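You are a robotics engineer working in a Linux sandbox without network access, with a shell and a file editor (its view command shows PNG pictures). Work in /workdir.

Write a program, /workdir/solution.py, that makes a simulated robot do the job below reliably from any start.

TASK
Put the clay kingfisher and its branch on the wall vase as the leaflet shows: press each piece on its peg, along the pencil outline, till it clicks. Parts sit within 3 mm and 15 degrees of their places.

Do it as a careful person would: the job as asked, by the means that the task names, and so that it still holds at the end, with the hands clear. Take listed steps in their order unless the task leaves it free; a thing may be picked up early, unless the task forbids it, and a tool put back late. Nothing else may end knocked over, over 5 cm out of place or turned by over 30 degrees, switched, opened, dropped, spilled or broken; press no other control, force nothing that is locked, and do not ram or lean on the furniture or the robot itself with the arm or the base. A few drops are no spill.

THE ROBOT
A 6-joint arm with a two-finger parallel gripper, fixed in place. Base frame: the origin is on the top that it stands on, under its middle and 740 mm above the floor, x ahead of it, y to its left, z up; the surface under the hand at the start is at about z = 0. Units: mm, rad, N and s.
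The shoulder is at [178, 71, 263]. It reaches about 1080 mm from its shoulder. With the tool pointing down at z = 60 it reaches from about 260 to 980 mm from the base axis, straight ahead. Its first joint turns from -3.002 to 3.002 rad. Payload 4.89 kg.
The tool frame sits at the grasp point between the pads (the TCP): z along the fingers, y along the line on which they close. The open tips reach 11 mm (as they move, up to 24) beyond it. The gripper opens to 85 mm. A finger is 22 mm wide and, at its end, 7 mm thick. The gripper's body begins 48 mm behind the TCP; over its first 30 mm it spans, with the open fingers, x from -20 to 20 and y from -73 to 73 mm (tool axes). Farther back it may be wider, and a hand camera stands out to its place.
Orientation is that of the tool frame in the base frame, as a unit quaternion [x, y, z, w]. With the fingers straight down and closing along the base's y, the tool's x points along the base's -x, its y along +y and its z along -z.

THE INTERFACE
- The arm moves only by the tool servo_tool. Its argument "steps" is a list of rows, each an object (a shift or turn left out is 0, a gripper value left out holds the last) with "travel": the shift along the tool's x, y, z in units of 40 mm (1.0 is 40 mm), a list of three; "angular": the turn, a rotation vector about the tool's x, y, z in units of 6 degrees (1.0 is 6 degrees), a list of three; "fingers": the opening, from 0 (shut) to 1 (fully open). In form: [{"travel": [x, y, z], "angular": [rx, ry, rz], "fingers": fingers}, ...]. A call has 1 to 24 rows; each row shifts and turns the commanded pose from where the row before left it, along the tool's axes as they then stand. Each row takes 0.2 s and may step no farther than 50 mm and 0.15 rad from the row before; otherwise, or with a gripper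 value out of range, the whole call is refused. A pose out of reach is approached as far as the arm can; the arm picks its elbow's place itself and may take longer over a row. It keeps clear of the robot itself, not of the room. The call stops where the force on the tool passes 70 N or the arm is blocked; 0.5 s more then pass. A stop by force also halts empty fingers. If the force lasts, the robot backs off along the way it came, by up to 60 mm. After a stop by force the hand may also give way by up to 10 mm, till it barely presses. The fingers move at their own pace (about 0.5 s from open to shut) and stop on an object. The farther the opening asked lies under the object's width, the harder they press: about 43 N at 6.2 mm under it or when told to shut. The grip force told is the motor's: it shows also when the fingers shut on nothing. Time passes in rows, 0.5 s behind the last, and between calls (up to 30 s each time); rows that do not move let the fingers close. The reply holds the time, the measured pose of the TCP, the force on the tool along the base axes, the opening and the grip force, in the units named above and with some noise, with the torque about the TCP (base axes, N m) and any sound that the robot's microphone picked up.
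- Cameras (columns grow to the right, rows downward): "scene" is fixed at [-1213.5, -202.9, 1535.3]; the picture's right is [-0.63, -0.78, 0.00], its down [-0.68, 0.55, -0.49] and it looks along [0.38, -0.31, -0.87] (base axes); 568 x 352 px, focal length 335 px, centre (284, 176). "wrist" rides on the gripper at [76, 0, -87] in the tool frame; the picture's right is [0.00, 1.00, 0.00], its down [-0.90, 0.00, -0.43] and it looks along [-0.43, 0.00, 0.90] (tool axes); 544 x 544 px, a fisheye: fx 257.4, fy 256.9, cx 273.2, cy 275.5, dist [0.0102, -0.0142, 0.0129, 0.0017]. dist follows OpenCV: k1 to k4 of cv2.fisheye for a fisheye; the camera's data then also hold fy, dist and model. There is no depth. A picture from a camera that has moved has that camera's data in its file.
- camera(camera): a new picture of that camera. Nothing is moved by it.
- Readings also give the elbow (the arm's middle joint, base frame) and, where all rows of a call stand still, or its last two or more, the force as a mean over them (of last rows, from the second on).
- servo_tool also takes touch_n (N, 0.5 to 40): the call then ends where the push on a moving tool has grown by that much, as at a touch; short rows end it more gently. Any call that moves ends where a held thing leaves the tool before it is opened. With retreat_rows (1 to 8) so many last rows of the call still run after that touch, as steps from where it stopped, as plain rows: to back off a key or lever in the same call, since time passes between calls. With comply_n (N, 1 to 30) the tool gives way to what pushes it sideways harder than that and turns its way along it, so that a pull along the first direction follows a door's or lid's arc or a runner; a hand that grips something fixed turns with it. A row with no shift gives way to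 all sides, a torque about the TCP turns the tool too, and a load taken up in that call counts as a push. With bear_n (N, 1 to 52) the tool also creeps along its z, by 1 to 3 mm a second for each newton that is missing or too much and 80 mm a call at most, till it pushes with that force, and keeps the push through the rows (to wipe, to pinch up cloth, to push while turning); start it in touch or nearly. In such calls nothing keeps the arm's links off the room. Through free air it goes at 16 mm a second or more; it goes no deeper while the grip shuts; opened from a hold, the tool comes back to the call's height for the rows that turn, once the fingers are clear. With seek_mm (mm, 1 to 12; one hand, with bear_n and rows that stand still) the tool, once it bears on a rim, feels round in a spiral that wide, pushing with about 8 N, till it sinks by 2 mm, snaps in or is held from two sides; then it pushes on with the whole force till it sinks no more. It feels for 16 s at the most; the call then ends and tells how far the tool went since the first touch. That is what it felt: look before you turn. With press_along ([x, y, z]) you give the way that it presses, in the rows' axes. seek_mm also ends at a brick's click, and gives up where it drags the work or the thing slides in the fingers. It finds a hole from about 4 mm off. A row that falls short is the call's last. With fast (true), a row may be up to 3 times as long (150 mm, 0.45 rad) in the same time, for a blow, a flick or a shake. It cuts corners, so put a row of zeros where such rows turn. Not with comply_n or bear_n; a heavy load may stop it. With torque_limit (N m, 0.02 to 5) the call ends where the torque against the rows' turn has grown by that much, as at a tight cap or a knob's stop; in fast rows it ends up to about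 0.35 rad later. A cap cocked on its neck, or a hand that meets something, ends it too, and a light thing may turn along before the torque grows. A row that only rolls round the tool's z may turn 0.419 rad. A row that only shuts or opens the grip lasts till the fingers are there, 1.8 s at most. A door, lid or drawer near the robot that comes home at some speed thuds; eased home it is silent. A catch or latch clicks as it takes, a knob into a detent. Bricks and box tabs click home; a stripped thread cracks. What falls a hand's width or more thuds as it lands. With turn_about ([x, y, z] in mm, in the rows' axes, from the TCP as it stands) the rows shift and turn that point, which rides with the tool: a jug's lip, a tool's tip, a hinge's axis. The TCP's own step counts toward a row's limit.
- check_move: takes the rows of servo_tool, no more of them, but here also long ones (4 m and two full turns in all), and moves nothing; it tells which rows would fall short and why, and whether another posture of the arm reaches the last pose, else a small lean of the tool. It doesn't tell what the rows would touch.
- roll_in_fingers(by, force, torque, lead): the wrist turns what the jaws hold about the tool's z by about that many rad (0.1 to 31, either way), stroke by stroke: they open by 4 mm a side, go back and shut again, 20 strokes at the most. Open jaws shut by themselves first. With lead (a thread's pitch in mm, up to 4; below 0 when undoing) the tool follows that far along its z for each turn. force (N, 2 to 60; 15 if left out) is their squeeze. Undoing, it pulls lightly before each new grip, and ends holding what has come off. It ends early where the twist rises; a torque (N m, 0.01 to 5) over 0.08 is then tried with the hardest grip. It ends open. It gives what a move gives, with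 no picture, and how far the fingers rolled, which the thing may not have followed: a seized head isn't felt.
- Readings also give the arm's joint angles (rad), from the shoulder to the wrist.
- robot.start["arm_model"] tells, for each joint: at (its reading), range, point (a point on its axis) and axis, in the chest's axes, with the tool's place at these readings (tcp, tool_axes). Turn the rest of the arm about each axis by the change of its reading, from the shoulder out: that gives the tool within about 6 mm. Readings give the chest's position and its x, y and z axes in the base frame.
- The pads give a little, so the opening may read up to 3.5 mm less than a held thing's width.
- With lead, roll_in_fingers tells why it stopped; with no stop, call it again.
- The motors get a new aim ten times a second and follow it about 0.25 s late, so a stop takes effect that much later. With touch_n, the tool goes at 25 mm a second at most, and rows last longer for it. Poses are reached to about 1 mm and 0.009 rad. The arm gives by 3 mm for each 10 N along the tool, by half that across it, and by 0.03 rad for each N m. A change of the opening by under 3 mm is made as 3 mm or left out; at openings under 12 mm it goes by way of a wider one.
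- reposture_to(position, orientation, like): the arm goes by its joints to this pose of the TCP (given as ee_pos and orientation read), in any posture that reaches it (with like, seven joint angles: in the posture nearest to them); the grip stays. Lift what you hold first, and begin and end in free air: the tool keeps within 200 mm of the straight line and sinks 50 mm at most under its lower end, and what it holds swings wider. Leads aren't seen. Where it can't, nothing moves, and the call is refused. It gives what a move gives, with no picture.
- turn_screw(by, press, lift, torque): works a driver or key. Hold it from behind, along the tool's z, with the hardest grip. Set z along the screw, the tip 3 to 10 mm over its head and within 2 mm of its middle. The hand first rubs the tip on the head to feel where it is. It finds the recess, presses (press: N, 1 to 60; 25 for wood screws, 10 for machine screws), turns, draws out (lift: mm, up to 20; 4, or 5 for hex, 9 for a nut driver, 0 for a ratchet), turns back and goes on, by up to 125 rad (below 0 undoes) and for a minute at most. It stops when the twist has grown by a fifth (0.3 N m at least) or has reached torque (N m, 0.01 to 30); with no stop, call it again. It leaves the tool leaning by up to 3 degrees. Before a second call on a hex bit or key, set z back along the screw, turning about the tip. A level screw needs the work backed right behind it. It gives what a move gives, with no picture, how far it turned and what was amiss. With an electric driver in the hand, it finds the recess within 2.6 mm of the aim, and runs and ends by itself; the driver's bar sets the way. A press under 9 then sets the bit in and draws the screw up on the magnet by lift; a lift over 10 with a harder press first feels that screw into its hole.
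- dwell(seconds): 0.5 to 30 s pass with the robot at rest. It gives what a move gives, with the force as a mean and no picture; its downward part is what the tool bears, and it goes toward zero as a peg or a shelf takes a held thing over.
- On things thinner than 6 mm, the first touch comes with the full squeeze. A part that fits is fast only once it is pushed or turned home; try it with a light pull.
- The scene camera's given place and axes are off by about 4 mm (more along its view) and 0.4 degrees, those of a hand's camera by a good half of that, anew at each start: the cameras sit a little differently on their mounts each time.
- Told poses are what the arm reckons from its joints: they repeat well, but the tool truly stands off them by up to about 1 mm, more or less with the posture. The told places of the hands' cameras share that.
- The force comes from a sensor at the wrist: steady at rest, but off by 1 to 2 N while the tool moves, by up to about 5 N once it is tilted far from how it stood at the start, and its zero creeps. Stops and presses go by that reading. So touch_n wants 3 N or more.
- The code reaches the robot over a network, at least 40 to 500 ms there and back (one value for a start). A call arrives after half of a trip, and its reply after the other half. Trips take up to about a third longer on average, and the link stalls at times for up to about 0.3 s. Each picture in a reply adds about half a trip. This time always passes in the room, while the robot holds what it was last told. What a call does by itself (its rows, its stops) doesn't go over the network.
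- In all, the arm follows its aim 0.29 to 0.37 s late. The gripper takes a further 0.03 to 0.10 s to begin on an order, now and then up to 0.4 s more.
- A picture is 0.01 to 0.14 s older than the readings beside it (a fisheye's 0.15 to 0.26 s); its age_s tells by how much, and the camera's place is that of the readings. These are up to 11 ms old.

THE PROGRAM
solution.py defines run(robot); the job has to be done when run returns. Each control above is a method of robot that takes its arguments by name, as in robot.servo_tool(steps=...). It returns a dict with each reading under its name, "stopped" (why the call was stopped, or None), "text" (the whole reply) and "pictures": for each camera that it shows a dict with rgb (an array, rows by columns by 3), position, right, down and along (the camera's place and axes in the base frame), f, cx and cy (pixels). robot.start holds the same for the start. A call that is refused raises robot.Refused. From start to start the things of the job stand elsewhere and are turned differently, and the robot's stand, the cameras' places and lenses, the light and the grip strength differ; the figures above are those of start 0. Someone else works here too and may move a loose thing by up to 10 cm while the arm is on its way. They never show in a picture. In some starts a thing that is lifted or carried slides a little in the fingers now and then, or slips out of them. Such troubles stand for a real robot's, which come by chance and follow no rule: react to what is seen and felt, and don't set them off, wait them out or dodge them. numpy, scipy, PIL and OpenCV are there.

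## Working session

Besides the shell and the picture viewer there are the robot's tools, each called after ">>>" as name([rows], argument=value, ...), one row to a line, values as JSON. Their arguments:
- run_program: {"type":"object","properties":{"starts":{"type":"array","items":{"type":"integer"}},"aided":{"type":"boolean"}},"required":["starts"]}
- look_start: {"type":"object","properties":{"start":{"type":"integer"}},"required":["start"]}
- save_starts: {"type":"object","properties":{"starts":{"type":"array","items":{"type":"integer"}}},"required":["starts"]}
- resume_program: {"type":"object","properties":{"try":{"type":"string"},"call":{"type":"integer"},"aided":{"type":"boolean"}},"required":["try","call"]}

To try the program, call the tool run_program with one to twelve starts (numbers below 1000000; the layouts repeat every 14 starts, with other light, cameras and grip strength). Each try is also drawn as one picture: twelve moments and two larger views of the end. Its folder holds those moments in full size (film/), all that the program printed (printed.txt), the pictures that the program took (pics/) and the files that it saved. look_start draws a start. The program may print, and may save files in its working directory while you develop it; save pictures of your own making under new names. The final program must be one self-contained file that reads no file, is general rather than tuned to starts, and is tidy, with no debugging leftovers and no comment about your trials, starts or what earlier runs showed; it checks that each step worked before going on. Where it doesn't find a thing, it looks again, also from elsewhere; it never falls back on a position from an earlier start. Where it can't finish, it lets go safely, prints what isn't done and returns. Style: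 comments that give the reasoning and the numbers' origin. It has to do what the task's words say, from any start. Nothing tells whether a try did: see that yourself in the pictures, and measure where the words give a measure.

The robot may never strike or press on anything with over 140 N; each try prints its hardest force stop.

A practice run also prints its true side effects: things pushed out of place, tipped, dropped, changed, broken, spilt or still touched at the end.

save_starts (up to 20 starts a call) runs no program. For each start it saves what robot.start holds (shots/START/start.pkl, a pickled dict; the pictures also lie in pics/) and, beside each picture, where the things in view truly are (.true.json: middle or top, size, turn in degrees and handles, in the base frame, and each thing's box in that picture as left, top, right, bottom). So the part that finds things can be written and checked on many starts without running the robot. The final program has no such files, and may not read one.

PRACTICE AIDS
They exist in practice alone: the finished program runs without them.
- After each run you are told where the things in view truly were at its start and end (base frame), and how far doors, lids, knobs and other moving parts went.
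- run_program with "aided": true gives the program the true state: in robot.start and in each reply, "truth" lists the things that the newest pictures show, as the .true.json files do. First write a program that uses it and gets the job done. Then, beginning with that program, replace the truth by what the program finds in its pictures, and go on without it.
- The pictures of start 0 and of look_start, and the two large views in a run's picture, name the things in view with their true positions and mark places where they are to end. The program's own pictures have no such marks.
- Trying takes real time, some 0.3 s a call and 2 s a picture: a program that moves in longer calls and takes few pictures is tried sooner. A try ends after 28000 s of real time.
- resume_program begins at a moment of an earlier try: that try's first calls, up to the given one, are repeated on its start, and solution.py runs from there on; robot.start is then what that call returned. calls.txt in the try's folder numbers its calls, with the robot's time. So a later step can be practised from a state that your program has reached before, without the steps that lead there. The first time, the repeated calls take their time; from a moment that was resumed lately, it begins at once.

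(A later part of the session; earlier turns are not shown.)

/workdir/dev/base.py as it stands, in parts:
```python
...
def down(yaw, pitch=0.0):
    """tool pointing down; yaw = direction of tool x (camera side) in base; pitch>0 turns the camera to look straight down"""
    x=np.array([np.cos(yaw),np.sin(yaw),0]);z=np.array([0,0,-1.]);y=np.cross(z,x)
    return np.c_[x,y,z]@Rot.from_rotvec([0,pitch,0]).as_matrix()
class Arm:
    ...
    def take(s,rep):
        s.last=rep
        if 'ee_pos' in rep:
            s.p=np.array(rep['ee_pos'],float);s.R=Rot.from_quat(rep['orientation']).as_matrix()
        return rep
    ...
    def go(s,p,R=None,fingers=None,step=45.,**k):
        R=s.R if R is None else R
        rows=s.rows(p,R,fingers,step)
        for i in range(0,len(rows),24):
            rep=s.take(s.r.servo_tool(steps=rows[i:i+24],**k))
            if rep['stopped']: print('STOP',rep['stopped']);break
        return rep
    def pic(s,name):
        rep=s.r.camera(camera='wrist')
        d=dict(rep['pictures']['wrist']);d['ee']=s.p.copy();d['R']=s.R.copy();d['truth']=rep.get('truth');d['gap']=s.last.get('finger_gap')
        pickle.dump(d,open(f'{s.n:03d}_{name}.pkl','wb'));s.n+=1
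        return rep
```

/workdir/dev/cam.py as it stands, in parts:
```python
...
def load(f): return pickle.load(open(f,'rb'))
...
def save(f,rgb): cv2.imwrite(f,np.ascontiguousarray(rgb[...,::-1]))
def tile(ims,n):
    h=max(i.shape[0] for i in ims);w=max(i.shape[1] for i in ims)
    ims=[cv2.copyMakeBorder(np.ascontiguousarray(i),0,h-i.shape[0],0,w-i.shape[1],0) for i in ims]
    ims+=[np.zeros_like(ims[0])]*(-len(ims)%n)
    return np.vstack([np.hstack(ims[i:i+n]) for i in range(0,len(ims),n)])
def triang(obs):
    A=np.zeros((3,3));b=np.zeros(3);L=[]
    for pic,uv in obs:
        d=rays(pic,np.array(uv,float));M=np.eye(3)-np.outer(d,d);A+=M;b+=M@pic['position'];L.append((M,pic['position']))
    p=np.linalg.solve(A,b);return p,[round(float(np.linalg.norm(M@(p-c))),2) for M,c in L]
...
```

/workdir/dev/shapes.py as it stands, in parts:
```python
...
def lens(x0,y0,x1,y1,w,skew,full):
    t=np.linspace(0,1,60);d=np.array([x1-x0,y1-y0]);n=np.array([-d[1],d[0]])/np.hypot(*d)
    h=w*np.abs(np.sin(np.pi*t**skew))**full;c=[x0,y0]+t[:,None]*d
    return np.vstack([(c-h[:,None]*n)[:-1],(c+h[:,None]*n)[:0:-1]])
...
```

>>> run_program(starts=[10], aided=true)

```text
start 10: the program ran to its end; ended at 282 s after 167 calls; force stops 5, the hardest at 89 N; side effects: none; picture: runs/006_start10/film.png
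truly, at the start (base frame, mm): terracotta wall vase middle [574.0, -319.0, 26.0], turned -43.0 degrees; clay kingfisher body middle [408.0, -457.0, 8.0], turned 69.0 degrees; clay kingfisher tail middle [425.0, -79.0, 18.0], turned 89.0 degrees; clay kingfisher head middle [379.0, 33.0, 20.0], turned 156.0 degrees; clay kingfisher beak middle [344.0, -116.0, 18.0], turned -75.0 degrees; clay kingfisher wing middle [266.0, -469.0, 6.0], turned -134.0 degrees; clay kingfisher eye middle [485.0, -16.0, 18.0], turned -58.0 degrees; long clay branch middle [525.0, -600.0, 6.0], turned -106.0 degrees; short clay twig middle [818.0, -523.0, 18.0], turned 40.0 degrees; green clay leaf middle [685.0, -544.0, 18.0], turned 35.0 degrees; yellow clay leaf middle [880.0, -468.0, 18.0], turned 113.0 degrees; clay fish middle [245.0, -55.0, 18.0], turned 5.0 degrees; pink clay flower middle [687.0, -415.0, 18.0], turned -29.0 degrees; pink clay flower middle [603.0, -495.0, 18.0], turned -69.0 degrees; pink clay flower middle [750.0, -449.0, 18.0], turned 164.0 degrees; kingfisher leaflet middle [753.0, -131.0, 133.0], turned -45.0 degrees
truly, at the end (base frame, mm): terracotta wall vase middle [574.0, -318.0, 26.0], turned -43.0 degrees; clay kingfisher body middle [540.0, -315.0, 54.0], turned -43.0 degrees; clay kingfisher tail middle [491.0, -355.0, 52.0], turned -44.0 degrees; clay kingfisher head middle [584.0, -277.0, 56.0], turned -43.0 degrees; clay kingfisher beak middle [623.0, -317.0, 52.0], turned -44.0 degrees; clay kingfisher wing middle [266.0, -469.0, 6.0], turned -134.0 degrees; long clay branch middle [577.0, -364.0, 52.0], turned -42.0 degrees; short clay twig middle [544.0, -374.0, 52.0], turned -40.0 degrees; green clay leaf middle [597.0, -336.0, 56.0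], turned -44.0 degrees; yellow clay leaf middle [880.0, -468.0, 18.0], turned 113.0 degrees; pink clay flower middle [687.0, -415.0, 18.0], turned -29.0 degrees; pink clay flower middle [603.0, -495.0, 18.0], turned -69.0 degrees; pink clay flower middle [750.0, -449.0, 18.0], turned 164.0 degrees; foliage ware board middle [767.0, -520.0, 6.0], turned -45.0 degrees; bird ware board middle [364.0, -117.0, 6.0], turned -45.0 degrees; kingfisher leaflet middle [753.0, -131.0, 133.0], turned -45.0 degrees
hardest at 89 N']
   bear10 243.4 [0.3 0.4 5.1] [-2.3, 1.8, 9.8] 18.0 41.5 ['mean force: [-2.22, 1.81, 9.36]', 'stops so far: 3, the hardest at 89 N']
   bear20 245.7 [0.6 0.4 5. ] [-4.1, 3.9, 19.0] 18.0 41.9 ['mean force: [-4.22, 3.81, 18.67]', 'stops so far: 3, the hardest at 89 N']
   bear35 247.6 [ 1.7  0.4 -2.2] [0.3, -0.3, 0.1] 18.0 42.2 ['mean force: [-2.23, 5.75, 25.61]', 'stops so far: 4, the hardest at 89 N', 'stopped in row 7: the force on the tool passed its limit at 79 N (the readings are from after the stop); the commanded pose is now the measured one']
   ease 248.3 [ 1.9  0.2 -2.4] [0.2, -0.3, 1.3] 18.0 41.3 ['stops so far: 5, the hardest at 89 N', 'stopped in row 1: the force on the tool passed its limit at 70 N (the readings are from after the stop); the commanded pose is now the measured one']
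   open 249.6 [ 1.6  0.5 -2.6] [-0.5, 0.4, -0.3] 22.5 0.1 ['mean force: [-0.54, 0.21, 0.3]', 'stops so far: 5, the hardest at 89 N']
   true [3.1 0.5] [46.0, 66.0] -1.0 13
fish off 3 seek 0
   down 259.7 [ 52.1 -41.7  76.8] [0.4, -0.3, 0.2] 32.4 0.0 ["out of reach, approached as far as the arm can: row 1 (row 1: the arm would meet the robot's body; short by 5.0 mm and 0.017 rad)", 'stops so far: 5, the hardest at 89 N']
   grip 261.1 [ 52.1 -41.7  76.8] [0.1, -0.3, 0.0] 0.0 34.1 ['mean force: [0.14, -0.18, 0.01]', 'stops so far: 5, the hardest at 89 N']
   hover 266.5 [ 0.   0.1 11.5] [-0.3, -0.2, -0.7] 0.0 33.8 ['stops so far: 5, the hardest at 89 N']
   true [-263.2  348.2] [12.0, 24.0] 49.0 0
STOP stopped in row 13: the force on the tool changed by as much as was asked; the commanded pose now lies on the row's line, as far along as the tool got
   touch 269.9 [ 0.2 -0.2  2.1] [-0.6, 0.2, 0.7] 0.0 33.2 ['stops so far: 5, the hardest at 89 N']
   bear10 272.2 [ 0.3 -0.2  2.1] [-2.5, 2.8, 10.4] 0.0 34.4 ['mean force: [-2.28, 2.52, 9.5]', 'stops so far: 5, the hardest at 89 N']
   bear20 274.6 [ 0.4 -0.2  2. ] [-4.0, 5.4, 20.3] 0.0 33.3 ['mean force: [-3.86, 5.0, 19.15]', 'stops so far: 5, the hardest at 89 N']
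   bear35 276.9 [ 0.4 -0.2  2. ] [-6.4, 8.8, 34.7] 0.0 34.0 ['mean force: [-6.29, 8.44, 33.18]', 'stops so far: 5, the hardest at 89 N']
   ease 278.7 [ 0.3 -0.2  2.1] [-0.8, 0.3, 0.7] 0.0 33.9 ['mean force: [-1.67, 1.55, 7.18]', 'stops so far: 5, the hardest at 89 N']
   open 280.0 [0.1 0.  1.1] [-0.3, -0.1, 0.5] 24.0 0.1 ['mean force: [-0.42, -0.17, 0.61]', 'stops so far: 5, the hardest at 89 N']
   true [-263.2  348.2] [12.0, 24.0] 49.0 0
```

```bash
cd /workdir; head -c 6500 runs/005*/printed.txt
```

```text
head: cannot open 'runs/005*/printed.txt' for reading: No such file or directory
```

```bash
cd /workdir; grep -v '^STOP\|down\|ease' runs/006*/printed.txt | sed -E "s/'mean force[^']*'(, )?//; s/'stops so far[^']*'(, )?//; s/\(the readings are.*//" | head -80 | cut -c1-260
```

```text
body off 0 seek 0
   grip 9.7 [-0.1  0.2 -0.4] [-0.1, 0.3, 0.3] 50.1 41.3 []
   hover 16.3 [ 0.2 -0.5 12.4] [-0.4, 0.0, -0.2] 50.1 41.6 []
   true [ 0.3 -0.4] [59.0, 75.0] 0.0 0
   touch 19.7 [-0.2 -0.2  2.5] [-1.6, -0.2, -0.9] 50.1 41.3 []
   bear10 22.0 [-0.3 -0.5  0.7] [-3.6, 2.0, 10.2] 50.1 41.1 []
   bear20 24.4 [-0.3 -0.6  0.6] [-6.1, 4.5, 20.2] 50.1 41.5 []
   bear35 26.7 [-0.3 -0.5 -2.2] [-12.7, 9.4, 34.6] 50.1 42.2 ['heard: snap']
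   open 28.9 [ 0.1 -0.4 -2.4] [-0.2, 0.2, 0.0] 54.9 0.0 ['heard: snap', ]
   true [-0.7 -0.4] [46.0, 63.0] 0.0 0
head off 0 seek 0
   grip 43.0 [0.1 0.7 0.1] [-0.5, 0.2, 0.0] 47.1 42.1 []
   hover 51.8 [-0.5 -0.8 11.7] [-0.4, -0.1, 0.5] 47.1 41.8 []
   true [-0.2 -0.1] [57.0, 74.0] 1.0 0
   touch 54.6 [-0.   0.2  5. ] [-0.3, 0.0, 0.5] 47.1 41.2 []
   bear10 56.9 [-0.   0.2  4.9] [-2.9, 1.9, 10.3] 47.1 41.7 []
   bear20 59.3 [0.1 0.1 4.9] [-5.3, 3.9, 20.1] 47.1 41.8 []
   bear35 61.6 [0.5 0.9 2.5] [-7.7, 8.8, 32.6] 47.1 41.6 []
   open 65.2 [-0.  -0.2  1.4] [-0.2, 0.0, 0.3] 52.8 0.0 []
   true [-0.2 -1.1] [47.0, 64.0] 1.0 0
tail off 1 seek 0
   grip 76.4 [-0.3  0.6  0.6] [-0.1, -0.6, -0.2] 21.9 41.7 []
   hover 83.6 [ 0.5  0.3 12.1] [0.2, -0.1, 0.1] 21.9 41.7 []
   true [0.9 0.8] [57.0, 69.0] -1.0 0
   touch 85.6 [ 0.1 -0.4  9.4] [-0.9, -0.9, 0.7] 21.9 41.6 []
   bear10 88.0 [-0.7 -0.7  1.5] [-4.9, -0.2, 10.7] 21.9 42.1 []
   bear20 90.3 [-0.9 -1.   0.9] [-7.7, -1.7, 17.8] 21.9 41.8 []
   bear35 92.3 [-1.1  0.4 -2.2] [3.0, -3.6, -7.4] 21.9 41.4 ['heard: snap', 'stopped in row 7: the force on the tool passed its limit at 89 N 
   open 95.9 [-1.7  1.  -2.5] [0.9, -0.9, 2.4] 24.9 0.2 []
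   true [-2.1  0.8] [46.0, 58.0] -1.0 0
beak off 0 seek 0
   grip 106.1 [ 0.4 -0.8 -0.1] [-0.5, 0.0, 0.3] 14.7 41.7 []
   hover 111.3 [ 0.4 -0.1 12.5] [-0.3, -0.1, -0.1] 14.7 42.2 []
   true [0.2 0.3] [59.0, 71.0] -1.0 0
   touch 115.1 [-0.2 -0.4  1.1] [-0.4, -0.2, 0.8] 14.7 41.4 []
   bear10 117.4 [-0.4 -0.3 -0.1] [-4.5, -0.3, 9.7] 14.7 42.0 ['heard: snap', ]
   bear20 119.8 [-0.2 -0.4 -0.3] [-6.3, 1.6, 21.4] 14.7 42.0 []
   bear35 121.2 [ 0.7 -1.1 -2.7] [-0.1, 0.1, 2.8] 14.7 42.2 ['stopped in row 4: the force on the tool passed its limit at 70 N 
   open 124.0 [ 0.6 -1.1 -2.8] [-1.2, -0.2, 2.9] 19.2 0.1 []
   true [-0.8  0.3] [46.0, 58.0] -1.0 0
twig off 2 seek 0
   grip 134.8 [-0.2 -0.7  0.8] [-0.2, -0.1, 0.3] 12.3 41.4 []
   hover 141.1 [ 0.  -0.4 12.7] [0.1, -0.4, 0.2] 12.3 41.7 []
   true [ 2.6 -0.4] [58.0, 69.0] 1.0 0
   touch 143.9 [-0.2 -0.3  5.8] [0.0, 0.2, 0.6] 12.3 42.0 []
   bear10 146.2 [-0.1 -0.4  5.8] [-2.0, 2.3, 9.8] 12.3 41.9 []
   bear20 148.6 [-0.1 -0.4  5.8] [-3.8, 4.4, 19.6] 12.3 41.6 []
   bear35 150.9 [ 0.  -0.7  1.2] [-8.7, 6.2, 34.2] 12.3 42.0 []
   open 153.8 [ 0.4 -0.4  0.4] [0.4, 1.0, 0.5] 17.7 0.2 []
   true [8.6 7.6] [42.0, 62.0] 7.0 90
branch off 2 seek 4
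   grip 163.6 [-0.   0.2 -0.5] [-0.1, -0.2, 0.3] 12.9 41.6 []
   hover 168.8 [ 0.3  0.1 12.1] [-0.1, -0.3, -0.3] 12.9 41.5 []
   true [1.8 0.7] [58.0, 70.0] 0.0 0
   touch 172.0 [0.1 0.  4.6] [-0.4, -0.1, 0.6] 12.9 41.4 []
   seek 177.4 [-3.2  0.4 -0.3] [-0.2, -0.1, 2.0] 12.9 41.9 ['the tool went since the first touch: [-3.4, 0.3, -4.9]', 'heard: snap', 'stopped in row 5: it sank and bears again, or is held from two sides; the commanded pose is now the measured one']
   open 180.5 [-3.2  0.3 -0.3] [-0.4, -0.1, 0.4] 17.7 0.0 []
   true [-1.2  0.7] [46.0, 58.0] 1.0 0
yellow off 3 seek 4
   grip 191.3 [-14.9   4.9  47.8] [-0.2, 0.1, 0.3] 0.0 34.0 []
   hover 198.8 [ 0.2  0.8 11.8] [-0.5, -0.4, 0.2] 0.0 33.8 []
   true [295.1 -74.8] [12.0, 24.0] 156.0 0
   touch 202.4 [0.5 0.4 2.1] [-0.2, 0.0, 0.9] 0.0 33.7 []
   seek 219.7 [ 2.6  5.1 -2.8] [-4.3, 1.1, 7.9] 0.0 33.5 ['the tool went since the first touch: [2.4, 4.7, -4.8]', ]
   open 222.8 [ 4.3  5.1 -2.3] [1.7, -2.4, 2.2] 22.8 0.0 []
   true [295.1 -74.8] [12.0, 24.0] 156.0 0
green off 1.5 seek 0
   grip 232.1 [ 0.1 -0.2  0.1] [-0.1, -0.3, 0.4] 18.0 41.9 []
   hover 237.8 [ 0.1  0.5 12.2] [-0.7, 0.5, 0.4] 18.0 42.3 []
   true [2.1 0.5] [58.0, 70.0] 0.0 1
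   touch 241.0 [0.3 0.5 5.2] [0.1, 0.1, 0.7] 18.0 41.9 []
   bear10 243.4 [0.3 0.4 5.1] [-2.3, 1.8, 9.8] 18.0 41.5 []
   bear20 245.7 [0.6 0.4 5. ] [-4.1, 3.9, 19.0] 18.0 41.9 []
   bear35 247.6 [ 1.7  0.4 -2.2] [0.3, -0.3, 0.1] 18.0 42.2 ['stopped in row 7: the force on the tool passed its limit at 79 N 
   open 249.6 [ 1.6  0.5 -2.6] [-0.5, 0.4, -0.3] 22.5 0.1 []
   true [3.1 0.5] [46.0, 66.0] -1.0 13
fish off 3 seek 0
   grip 261.1 [ 52.1 -41.7  76.8] [0.1, -0.3, 0.0] 0.0 34.1 []
   hover 266.5 [ 0.   0.1 11.5] [-0.3, -0.2, -0.7] 0.0 33.8 []
   true [-263.2  348.2] [12.0, 24.0] 49.0 0
```

```bash
cd /workdir
cat > dev/e5.py <<'E'
def run(robot):
    A=Arm(robot)
    s=robot.start['pictures']['scene'];print(s['along'],s['right'],s['f'])
    r=robot.check_move(steps=[{'travel':[-30,0,0]},{'travel':[30,0,0],'angular':[0,0,40]}]);print({k:v for k,v in r.items() if k!='truth'})
    r=robot.check_move(steps=[{'travel':[1,0,0]}]);print({k:v for k,v in r.items() if k!='truth'})
    h=s['along']*[1,1,0];h/=np.linalg.norm(h);b=np.arctan2(h[1],h[0])
    p=s['position']+h*340;p[2]=260
    def shot(n):
        d=dict(robot.camera(camera='scene')['pictures']['scene']);d['ee']=A.p.copy();d['R']=A.R.copy();d['gap']=A.last['finger_gap'];pickle.dump(d,open(f'{A.n:03d}_{n}.pkl','wb'));A.n+=1
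    A.go(p,down(b+np.pi/2),fingers=85);shot('side')
    A.go(p+h*40,down(b+np.pi,.6),fingers=85);shot('front')
    A.go(A.p,fingers=30);A.take(robot.dwell(seconds=1));shot('front')
    A.go([450,-100,200],down(np.pi),fingers=85)
    # stiction: command tracked by sum of rows
    rng=np.random.default_rng(0);cmd=A.p.copy();R=down(np.pi)
    for size in (.5,1,2,4,10,25):
        E=[]
        for i in range(10):
            d=rng.normal(size=3);d*=size/np.linalg.norm(d);cmd+=d
            A.take(robot.servo_tool(steps=[{'travel':(R.T@d/40).tolist()}]));E.append(A.p-cmd)
        print(size,np.mean(E,0).round(2),np.std(E,0).round(2))
E
cat dev/base.py dev/e5.py > solution.py; python3 - <<'E'
import json,numpy as np,pickle
for i in range(14):
    T={}
    for c in('scene','wrist'):
        for t in json.load(open(f'shots/{i}/pics/000_{c}.true.json'))['things']: T[(t['name'],tuple(t['centre']))]=t
    r=sorted((round(np.hypot(t['centre'][0]-60,t['centre'][1])),t['name'].split()[-1]) for t in T.values() if 'clay' in t['name'])
    m=pickle.load(open(f'shots/{i}/start.pkl','rb'));print(i,r[:2],r[-3:],m['arm_model']['point'][0],m['chest position'])
E
```

```text
0 [(290, 'wing'), (390, 'beak')] [(889, 'flower'), (964, 'flower'), (1024, 'branch')] [60.0, 0.0, 0.0] [-0.1, -0.1, 262.9]
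1 [(343, 'eye'), (353, 'body')] [(918, 'branch'), (949, 'flower'), (987, 'leaf')] [60.0, 0.0, 0.0] [0.1, 0.0, 263.0]
2 [(170, 'tail'), (243, 'beak')] [(670, 'flower'), (680, 'twig'), (717, 'branch')] [60.0, 0.0, 0.0] [-0.0, -0.0, 263.1]
3 [(254, 'tail'), (281, 'head')] [(922, 'flower'), (922, 'twig'), (942, 'flower')] [60.0, 0.0, 0.0] [-0.0, 0.0, 263.0]
4 [(140, 'wing'), (202, 'tail')] [(835, 'leaf'), (868, 'flower'), (913, 'twig')] [60.0, 0.0, 0.0] [0.2, 0.1, 263.1]
5 [(307, 'eye'), (372, 'head')] [(904, 'flower'), (983, 'leaf'), (1042, 'branch')] [60.0, 0.0, 0.0] [-0.2, -0.0, 262.9]
6 [(292, 'eye'), (349, 'tail')] [(768, 'branch'), (780, 'leaf'), (913, 'leaf')] [60.0, 0.0, 0.0] [0.0, 0.0, 263.0]
7 [(272, 'body'), (340, 'beak')] [(872, 'twig'), (924, 'flower'), (962, 'leaf')] [60.0, 0.0, 0.0] [0.0, 0.1, 262.8]
8 [(305, 'fish'), (389, 'beak')] [(880, 'twig'), (940, 'flower'), (1042, 'flower')] [60.0, 0.0, 0.0] [-0.1, 0.0, 263.2]
9 [(316, 'body'), (318, 'fish')] [(909, 'branch'), (928, 'flower'), (973, 'leaf')] [60.0, 0.0, 0.0] [-0.1, 0.0, 263.0]
10 [(193, 'fish'), (307, 'beak')] [(829, 'leaf'), (921, 'twig'), (944, 'leaf')] [60.0, 0.0, 0.0] [-0.1, -0.1, 263.2]
11 [(178, 'fish'), (273, 'beak')] [(872, 'leaf'), (923, 'flower'), (938, 'leaf')] [60.0, 0.0, 0.0] [-0.2, -0.1, 263.0]
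12 [(251, 'tail'), (301, 'eye')] [(902, 'leaf'), (970, 'branch'), (992, 'leaf')] [60.0, 0.0, 0.0] [0.1, 0.1, 263.1]
13 [(209, 'wing'), (356, 'beak')] [(819, 'flower'), (885, 'leaf'), (928, 'leaf')] [60.0, 0.0, 0.0] [-0.0, 0.0, 263.1]
```

>>> run_program(starts=[18], aided=true)

```text
start 18: the program ran to its end; ended at 65 s after 70 calls; force stops 0; side effects: none; picture: runs/007_start18/film.png
truly, at the start (base frame, mm): terracotta wall vase middle [483.0, -310.0, 26.0], turned -48.0 degrees; clay kingfisher body middle [227.0, -309.0, 15.0], turned 34.0 degrees; clay kingfisher tail middle [183.0, -160.0, 18.0], turned 98.0 degrees; clay kingfisher head middle [344.0, 21.0, 20.0], turned -97.0 degrees; clay kingfisher beak middle [274.0, -116.0, 18.0], turned -75.0 degrees; clay kingfisher wing middle [182.0, -69.0, 18.0], turned -55.0 degrees; clay kingfisher eye middle [303.0, -273.0, 18.0], turned -173.0 degrees; long clay branch middle [710.0, -489.0, 18.0], turned -122.0 degrees; short clay twig middle [639.0, -706.0, 13.0], turned 176.0 degrees; green clay leaf middle [495.0, -495.0, 6.0], turned -85.0 degrees; yellow clay leaf middle [766.0, -445.0, 18.0], turned 165.0 degrees; clay fish middle [450.0, -131.0, 18.0], turned -137.0 degrees; pink clay flower middle [773.0, -550.0, 18.0], turned 50.0 degrees; pink clay flower middle [725.0, -558.0, 18.0], turned -58.0 degrees; pink clay flower middle [436.0, -723.0, 6.0], turned 5.0 degrees; kingfisher leaflet middle [682.0, -131.0, 133.0], turned -45.0 degrees
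truly, at the end (base frame, mm): terracotta wall vase middle [483.0, -310.0, 26.0], turned -48.0 degrees; clay kingfisher body middle [227.0, -309.0, 15.0], turned 34.0 degrees; clay kingfisher tail middle [183.0, -160.0, 18.0], turned 98.0 degrees; clay kingfisher head middle [344.0, 21.0, 20.0], turned -97.0 degrees; clay kingfisher beak middle [274.0, -116.0, 18.0], turned -75.0 degrees; clay kingfisher wing middle [182.0, -69.0, 18.0], turned -55.0 degrees; clay kingfisher eye middle [303.0, -273.0, 18.0], turned -173.0 degrees; long clay branch middle [710.0, -489.0, 18.0], turned -122.0 degrees; short clay twig middle [639.0, -706.0, 13.0], turned 176.0 degrees; green clay leaf middle [495.0, -495.0, 6.0], turned -85.0 degrees; yellow clay leaf middle [766.0, -445.0, 18.0], turned 165.0 degrees; clay fish middle [450.0, -131.0, 18.0], turned -137.0 degrees; pink clay flower middle [773.0, -550.0, 18.0], turned 50.0 degrees; pink clay flower middle [725.0, -558.0, 18.0], turned -58.0 degrees; pink clay flower middle [436.0, -723.0, 6.0], turned 5.0 degrees; bird ware board middle [293.0, -117.0, 6.0], turned -45.0 degrees
[ 0.6068  0.1373 -0.7829] [ 0.2207 -0.9753  0.    ] 207.3
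{'stopped': None, 'text': 'would fall short: row 1, 2 (row 1: joint 3 at its end (1 is at the shoulder); short by 747.0 mm and 0.0 rad; another posture of the arm reaches the last pose)', 'would fall short': 'row 1, 2 (row 1: joint 3 at its end (1 is at the shoulder); short by 747.0 mm and 0.0 rad; another posture of the arm reaches the last pose)', 'pictures': {}}
{'stopped': None, 'text': 'every row is in reach', 'every row is in reach': '', 'pictures': {}}
0.5 [-0.03  1.23 -0.3 ] [0.36 0.26 0.18]
1 [ 0.26  1.13 -0.25] [0.3  0.27 0.29]
2 [ 0.33  1.09 -0.44] [0.46 0.19 0.29]
4 [ 0.06  1.   -0.5 ] [0.28 0.19 0.23]
10 [ 0.03  1.23 -0.2 ] [0.24 0.34 0.3 ]
25 [-0.4   1.17 -0.09] [0.32 0.31 0.26]
```

```bash
cd /workdir/dev
python3 -c "
from cam import *
P=run(7);ims=[]
for k,p in enumerate(P):
  s=4;im=cv2.resize(p['rgb'],None,fx=s,fy=s,interpolation=cv2.INTER_CUBIC);im=(255*(im/255.)**.55).astype(np.uint8)
  def pr(q):
    d=p['ee']+p['R']@np.array(q,float)-p['position'];z=d@p['along'];return (int((p['cx']+p['f']*(d@p['right'])/z)*s),int((p['cy']+p['f']*(d@p['down'])/z)*s))
  for a in range(-120,141,20):
    for z in range(-240,21,20):
      cv2.circle(im,pr([a,0,z] if k==0 else [0,a,z]),2,(255,0,0) if a%100==0 or z%100==0 else (0,255,255),-1)
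  u,v=pr([0,0,-70]);ims.append(im[max(v-380,0):max(v-380,0)+720,u-350:u+350])
save('/tmp/a.png',tile(ims,3))
"
```

```text
(no output)
```

View /tmp/a.png

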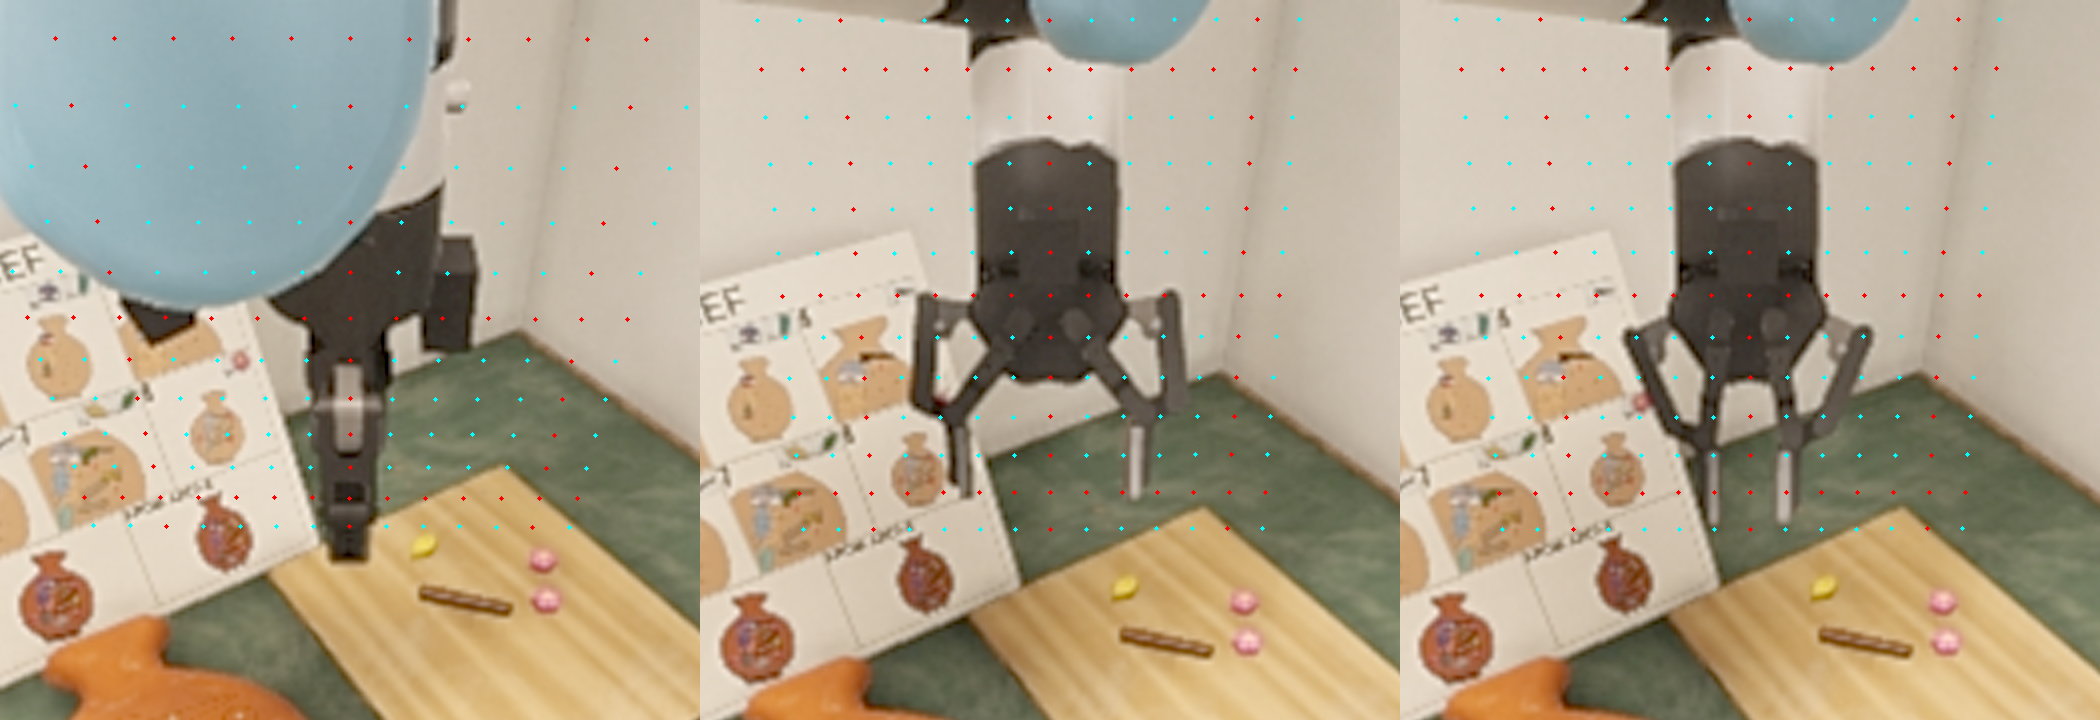

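```bash
cd /workdir; cat > dev/e6.py <<'E'
def run(robot):
    A=Arm(robot)
    s=robot.start['pictures']['scene']
    def shot(n):
        d=dict(robot.camera(camera='scene')['pictures']['scene']);d['ee']=A.p.copy();d['R']=A.R.copy();d['gap']=A.last['finger_gap'];pickle.dump(d,open(f'{A.n:03d}_{n}.pkl','wb'));A.n+=1
    for p in ([380,-200,250],[400,50,250],[340,-80,130]):
        A.go(p,down(np.pi,.3));A.pic('plate')
    A.go([400,-300,250],down(np.pi))
    P=np.array([330,-560,0.]);b=np.radians(135)
    for pitch in (0,-45,-60,-75,60,75,88):
        R=down(b,np.radians(pitch));x=P+(np.array([np.cos(b),np.sin(b),0])*(-40 if pitch<0 else 110))
        A.go(x+[0,0,150],R,fingers=20)
        if pitch in(0,-45,75): shot('s')
        A.go(x+[0,0,105],R,step=10,touch_n=5)
        r=A.go(x+[0,0,10],R,step=2,touch_n=5);print(pitch,A.p-x,r['torque'],r['joint angles'],'out of reach' in r['text'])
        A.go(x+[0,0,150],R)
E
cat dev/base.py dev/e6.py > solution.py
```

```text
(no output)
```

>>> run_program(starts=[18])

```text
start 18: the program ran to its end; ended at 106 s after 44 calls; force stops 0; side effects: none; picture: runs/008_start18/film.png
truly, at the start (base frame, mm): terracotta wall vase middle [483.0, -310.0, 26.0], turned -48.0 degrees; clay kingfisher body middle [227.0, -309.0, 15.0], turned 34.0 degrees; clay kingfisher tail middle [183.0, -160.0, 18.0], turned 98.0 degrees; clay kingfisher head middle [344.0, 21.0, 20.0], turned -97.0 degrees; clay kingfisher beak middle [274.0, -116.0, 18.0], turned -75.0 degrees; clay kingfisher wing middle [182.0, -69.0, 18.0], turned -55.0 degrees; clay kingfisher eye middle [303.0, -273.0, 18.0], turned -173.0 degrees; long clay branch middle [710.0, -489.0, 18.0], turned -122.0 degrees; short clay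 twig middle [639.0, -706.0, 13.0], turned 176.0 degrees; green clay leaf middle [495.0, -495.0, 6.0], turned -85.0 degrees; yellow clay leaf middle [766.0, -445.0, 18.0], turned 165.0 degrees; clay fish middle [450.0, -131.0, 18.0], turned -137.0 degrees; pink clay flower middle [773.0, -550.0, 18.0], turned 50.0 degrees; pink clay flower middle [725.0, -558.0, 18.0], turned -58.0 degrees; pink clay flower middle [436.0, -723.0, 6.0], turned 5.0 degrees; kingfisher leaflet middle [682.0, -131.0, 133.0], turned -45.0 degrees
truly, at the end (base frame, mm): terracotta wall vase middle [483.0, -310.0, 26.0], turned -48.0 degrees; clay kingfisher body middle [227.0, -309.0, 15.0], turned 34.0 degrees; clay kingfisher tail middle [183.0, -160.0, 18.0], turned 98.0 degrees; clay kingfisher head middle [344.0, 21.0, 20.0], turned -97.0 degrees; clay kingfisher beak middle [274.0, -116.0, 18.0], turned -75.0 degrees; clay kingfisher wing middle [182.0, -69.0, 18.0], turned -55.0 degrees; clay kingfisher eye middle [303.0, -273.0, 18.0], turned -173.0 degrees; long clay branch middle [710.0, -489.0, 18.0], turned -122.0 degrees; short clay twig middle [639.0, -706.0, 13.0], turned 176.0 degrees; green clay leaf middle [495.0, -495.0, 6.0], turned -85.0 degrees; yellow clay leaf middle [766.0, -445.0, 18.0], turned 165.0 degrees; clay fish middle [450.0, -131.0, 18.0], turned -137.0 degrees; pink clay flower middle [773.0, -550.0, 18.0], turned 50.0 degrees; pink clay flower middle [725.0, -558.0, 18.0], turned -58.0 degrees; pink clay flower middle [436.0, -723.0, 6.0], turned 5.0 degrees; bird ware board middle [293.0, -117.0, 6.0], turned -45.0 degrees
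STOP stopped in row 19: the force on the tool changed by as much as was asked; the commanded pose now lies on the row's line, as far along as the tool got
0 [ 0.08174593 -0.88174593 24.        ] [-0.03, -0.03, -0.03] [-1.452, 0.579, 0.0, 2.11, 2.684, 1.574, -0.661] False
STOP stopped in row 19: the force on the tool changed by as much as was asked; the commanded pose now lies on the row's line, as far along as the tool got
-45 [ 0.11572875 -0.11572875 23.9       ] [0.02, -0.1, 0.1] [-1.48, 0.916, 0.0, 2.058, 3.623, 1.098, -0.536] False
STOP stopped in row 15: the force on the tool changed by as much as was asked; the commanded pose now lies on the row's line, as far along as the tool got
-60 [ 0.51572875 -0.11572875 32.1       ] [0.09, -0.16, 0.18] [-1.531, 1.07, 0.0, 2.046, 4.019, 0.949, -0.435] False
STOP stopped in row 7: the arm was blocked (forearm on something outside); the commanded pose is now the measured one
-75 [  0.61572875  -0.11572875 111.9       ] [-0.13, -0.26, 0.1] [-1.573, 1.056, 0.0, 2.04, 4.306, 0.815, -0.262] False
STOP stopped in row 21: the force on the tool changed by as much as was asked; the commanded pose now lies on the row's line, as far along as the tool got
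60 [-0.31825407  0.31825407 20.8       ] [-0.19, -0.03, 0.34] [-1.265, 1.005, 0.0, 1.306, 1.319, 1.979, -0.255] False
STOP stopped in row 16: the force on the tool changed by as much as was asked; the commanded pose now lies on the row's line, as far along as the tool got
75 [ 0.28174593 -0.08174593 28.6       ] [-0.12, -0.14, 0.42] [-1.248, 1.166, 0.0, 1.073, 0.962, 2.018, -0.133] False
STOP stopped in row 6: the force on the tool changed by as much as was asked; the commanded pose now lies on the row's line, as far along as the tool got
88 [ 0.08174593  1.01825407 49.        ] [-0.08, -0.28, 0.39] [-1.243, 1.29, 0.0, 0.887, 0.646, 2.03, -0.016] False
```

```bash
cd /workdir/dev
python3 -c "
from cam import *
P=run(8);ims=[]
g=lambda im:(255*(im/255.)**.55).astype(np.uint8)
for p in P[:3]: ims.append(g(p['rgb']))
for k,p in enumerate(P[3:]):
  s=4;im=g(cv2.resize(p['rgb'],None,fx=s,fy=s,interpolation=cv2.INTER_CUBIC))
  def pr(q):
    d=p['ee']+p['R']@np.array(q,float)-p['position'];z=d@p['along'];return (int((p['cx']+p['f']*(d@p['right'])/z)*s),int((p['cy']+p['f']*(d@p['down'])/z)*s))
  for a in range(-120,141,20):
    for z in range(-240,21,20):
      cv2.circle(im,pr([a,0,z]),2,(255,0,0) if a%100==0 or z%100==0 else (0,255,255),-1)
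  u,v=pr([20,0,-90]);u=max(u-272,0);v=max(v-272,0);ims.append(im[v:v+544,u:u+544])
save('/tmp/a.png',tile(ims,3))
"
```

```text
(no output)
```

View /tmp/a.png

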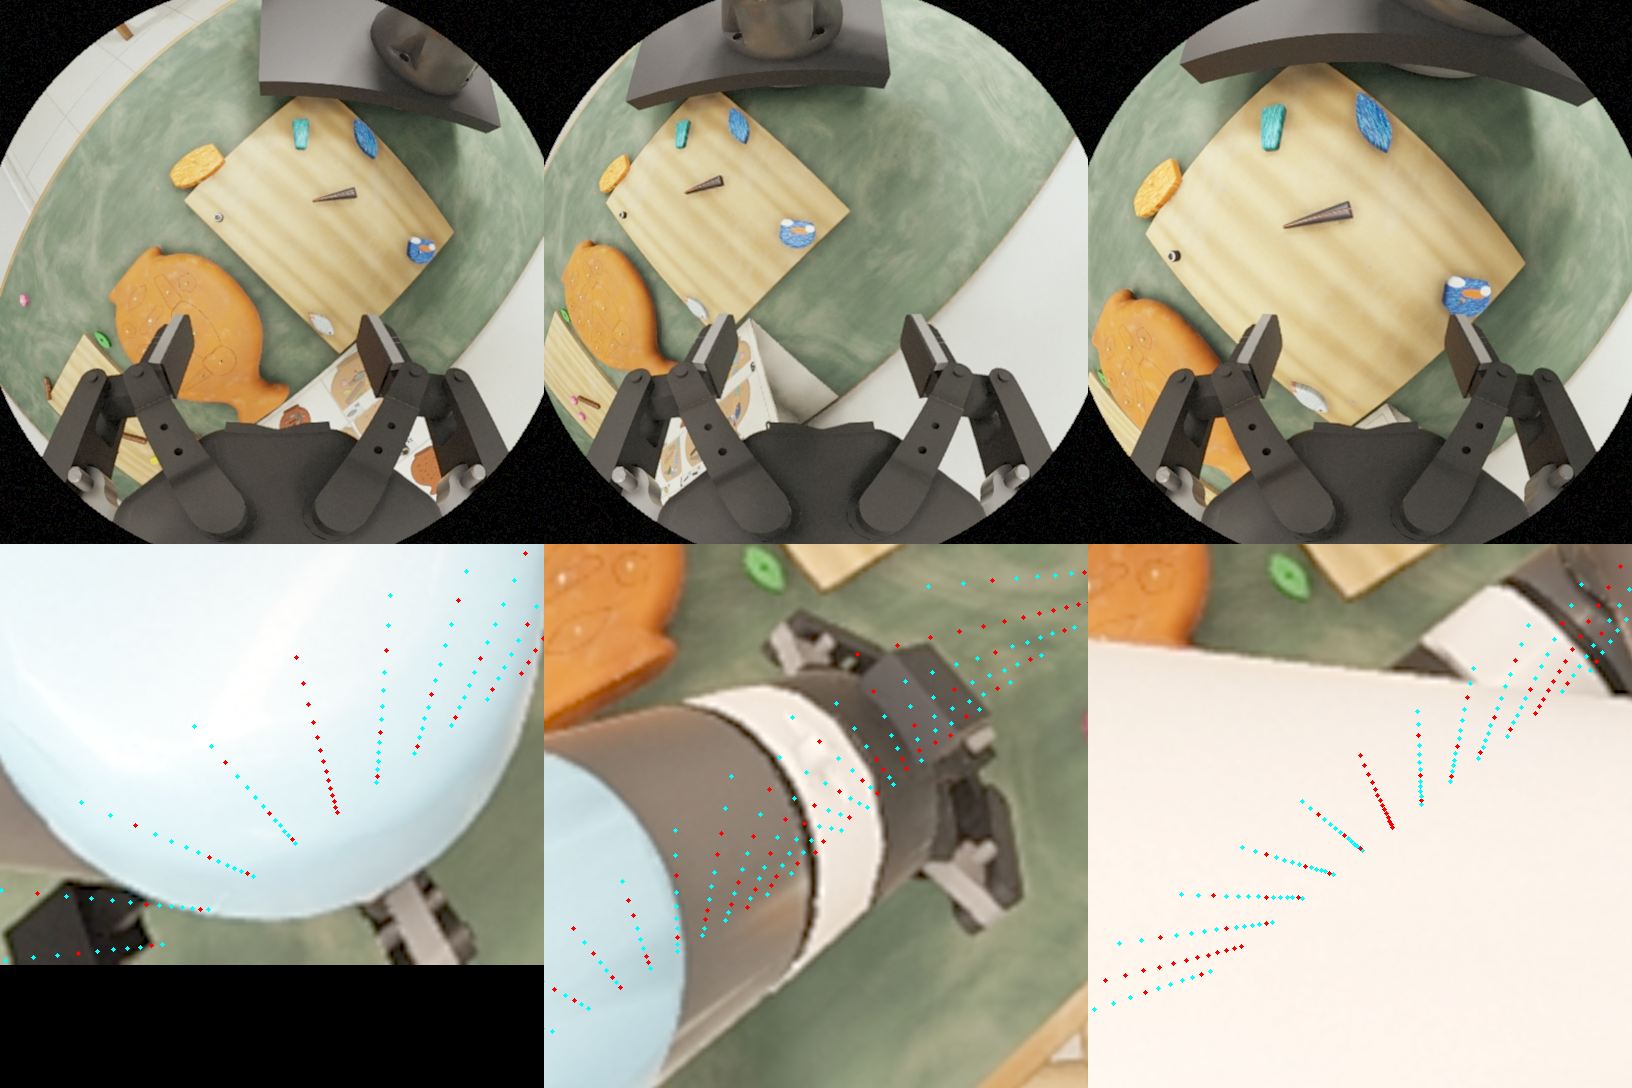

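```bash
cd /workdir/dev; python3 -c "
from cam import *
P=run(8)
for o in ([(260,81),(627-544,100),(1181-1088,66)],[(260,95),(637-544,109),(1201-1088,83)],[(500,125),(890-544,75)],[(485,133),(885-544,88),(1578-1088,105)]):
    print(triang(list(zip(P,o))))
"
```

```text
(array([ 149.12670767, -215.40928916,   93.00572012]), [0.66, 2.72, 2.66])
(array([ 150.28636639, -216.2927858 ,   63.67729572]), [1.35, 1.9, 0.56])
(array([149.47962533, 133.76641133,  92.0567376 ]), [1.57, 1.57])
(array([149.05143012, 135.25379501,  57.69628537]), [1.21, 0.29, 1.3])
```

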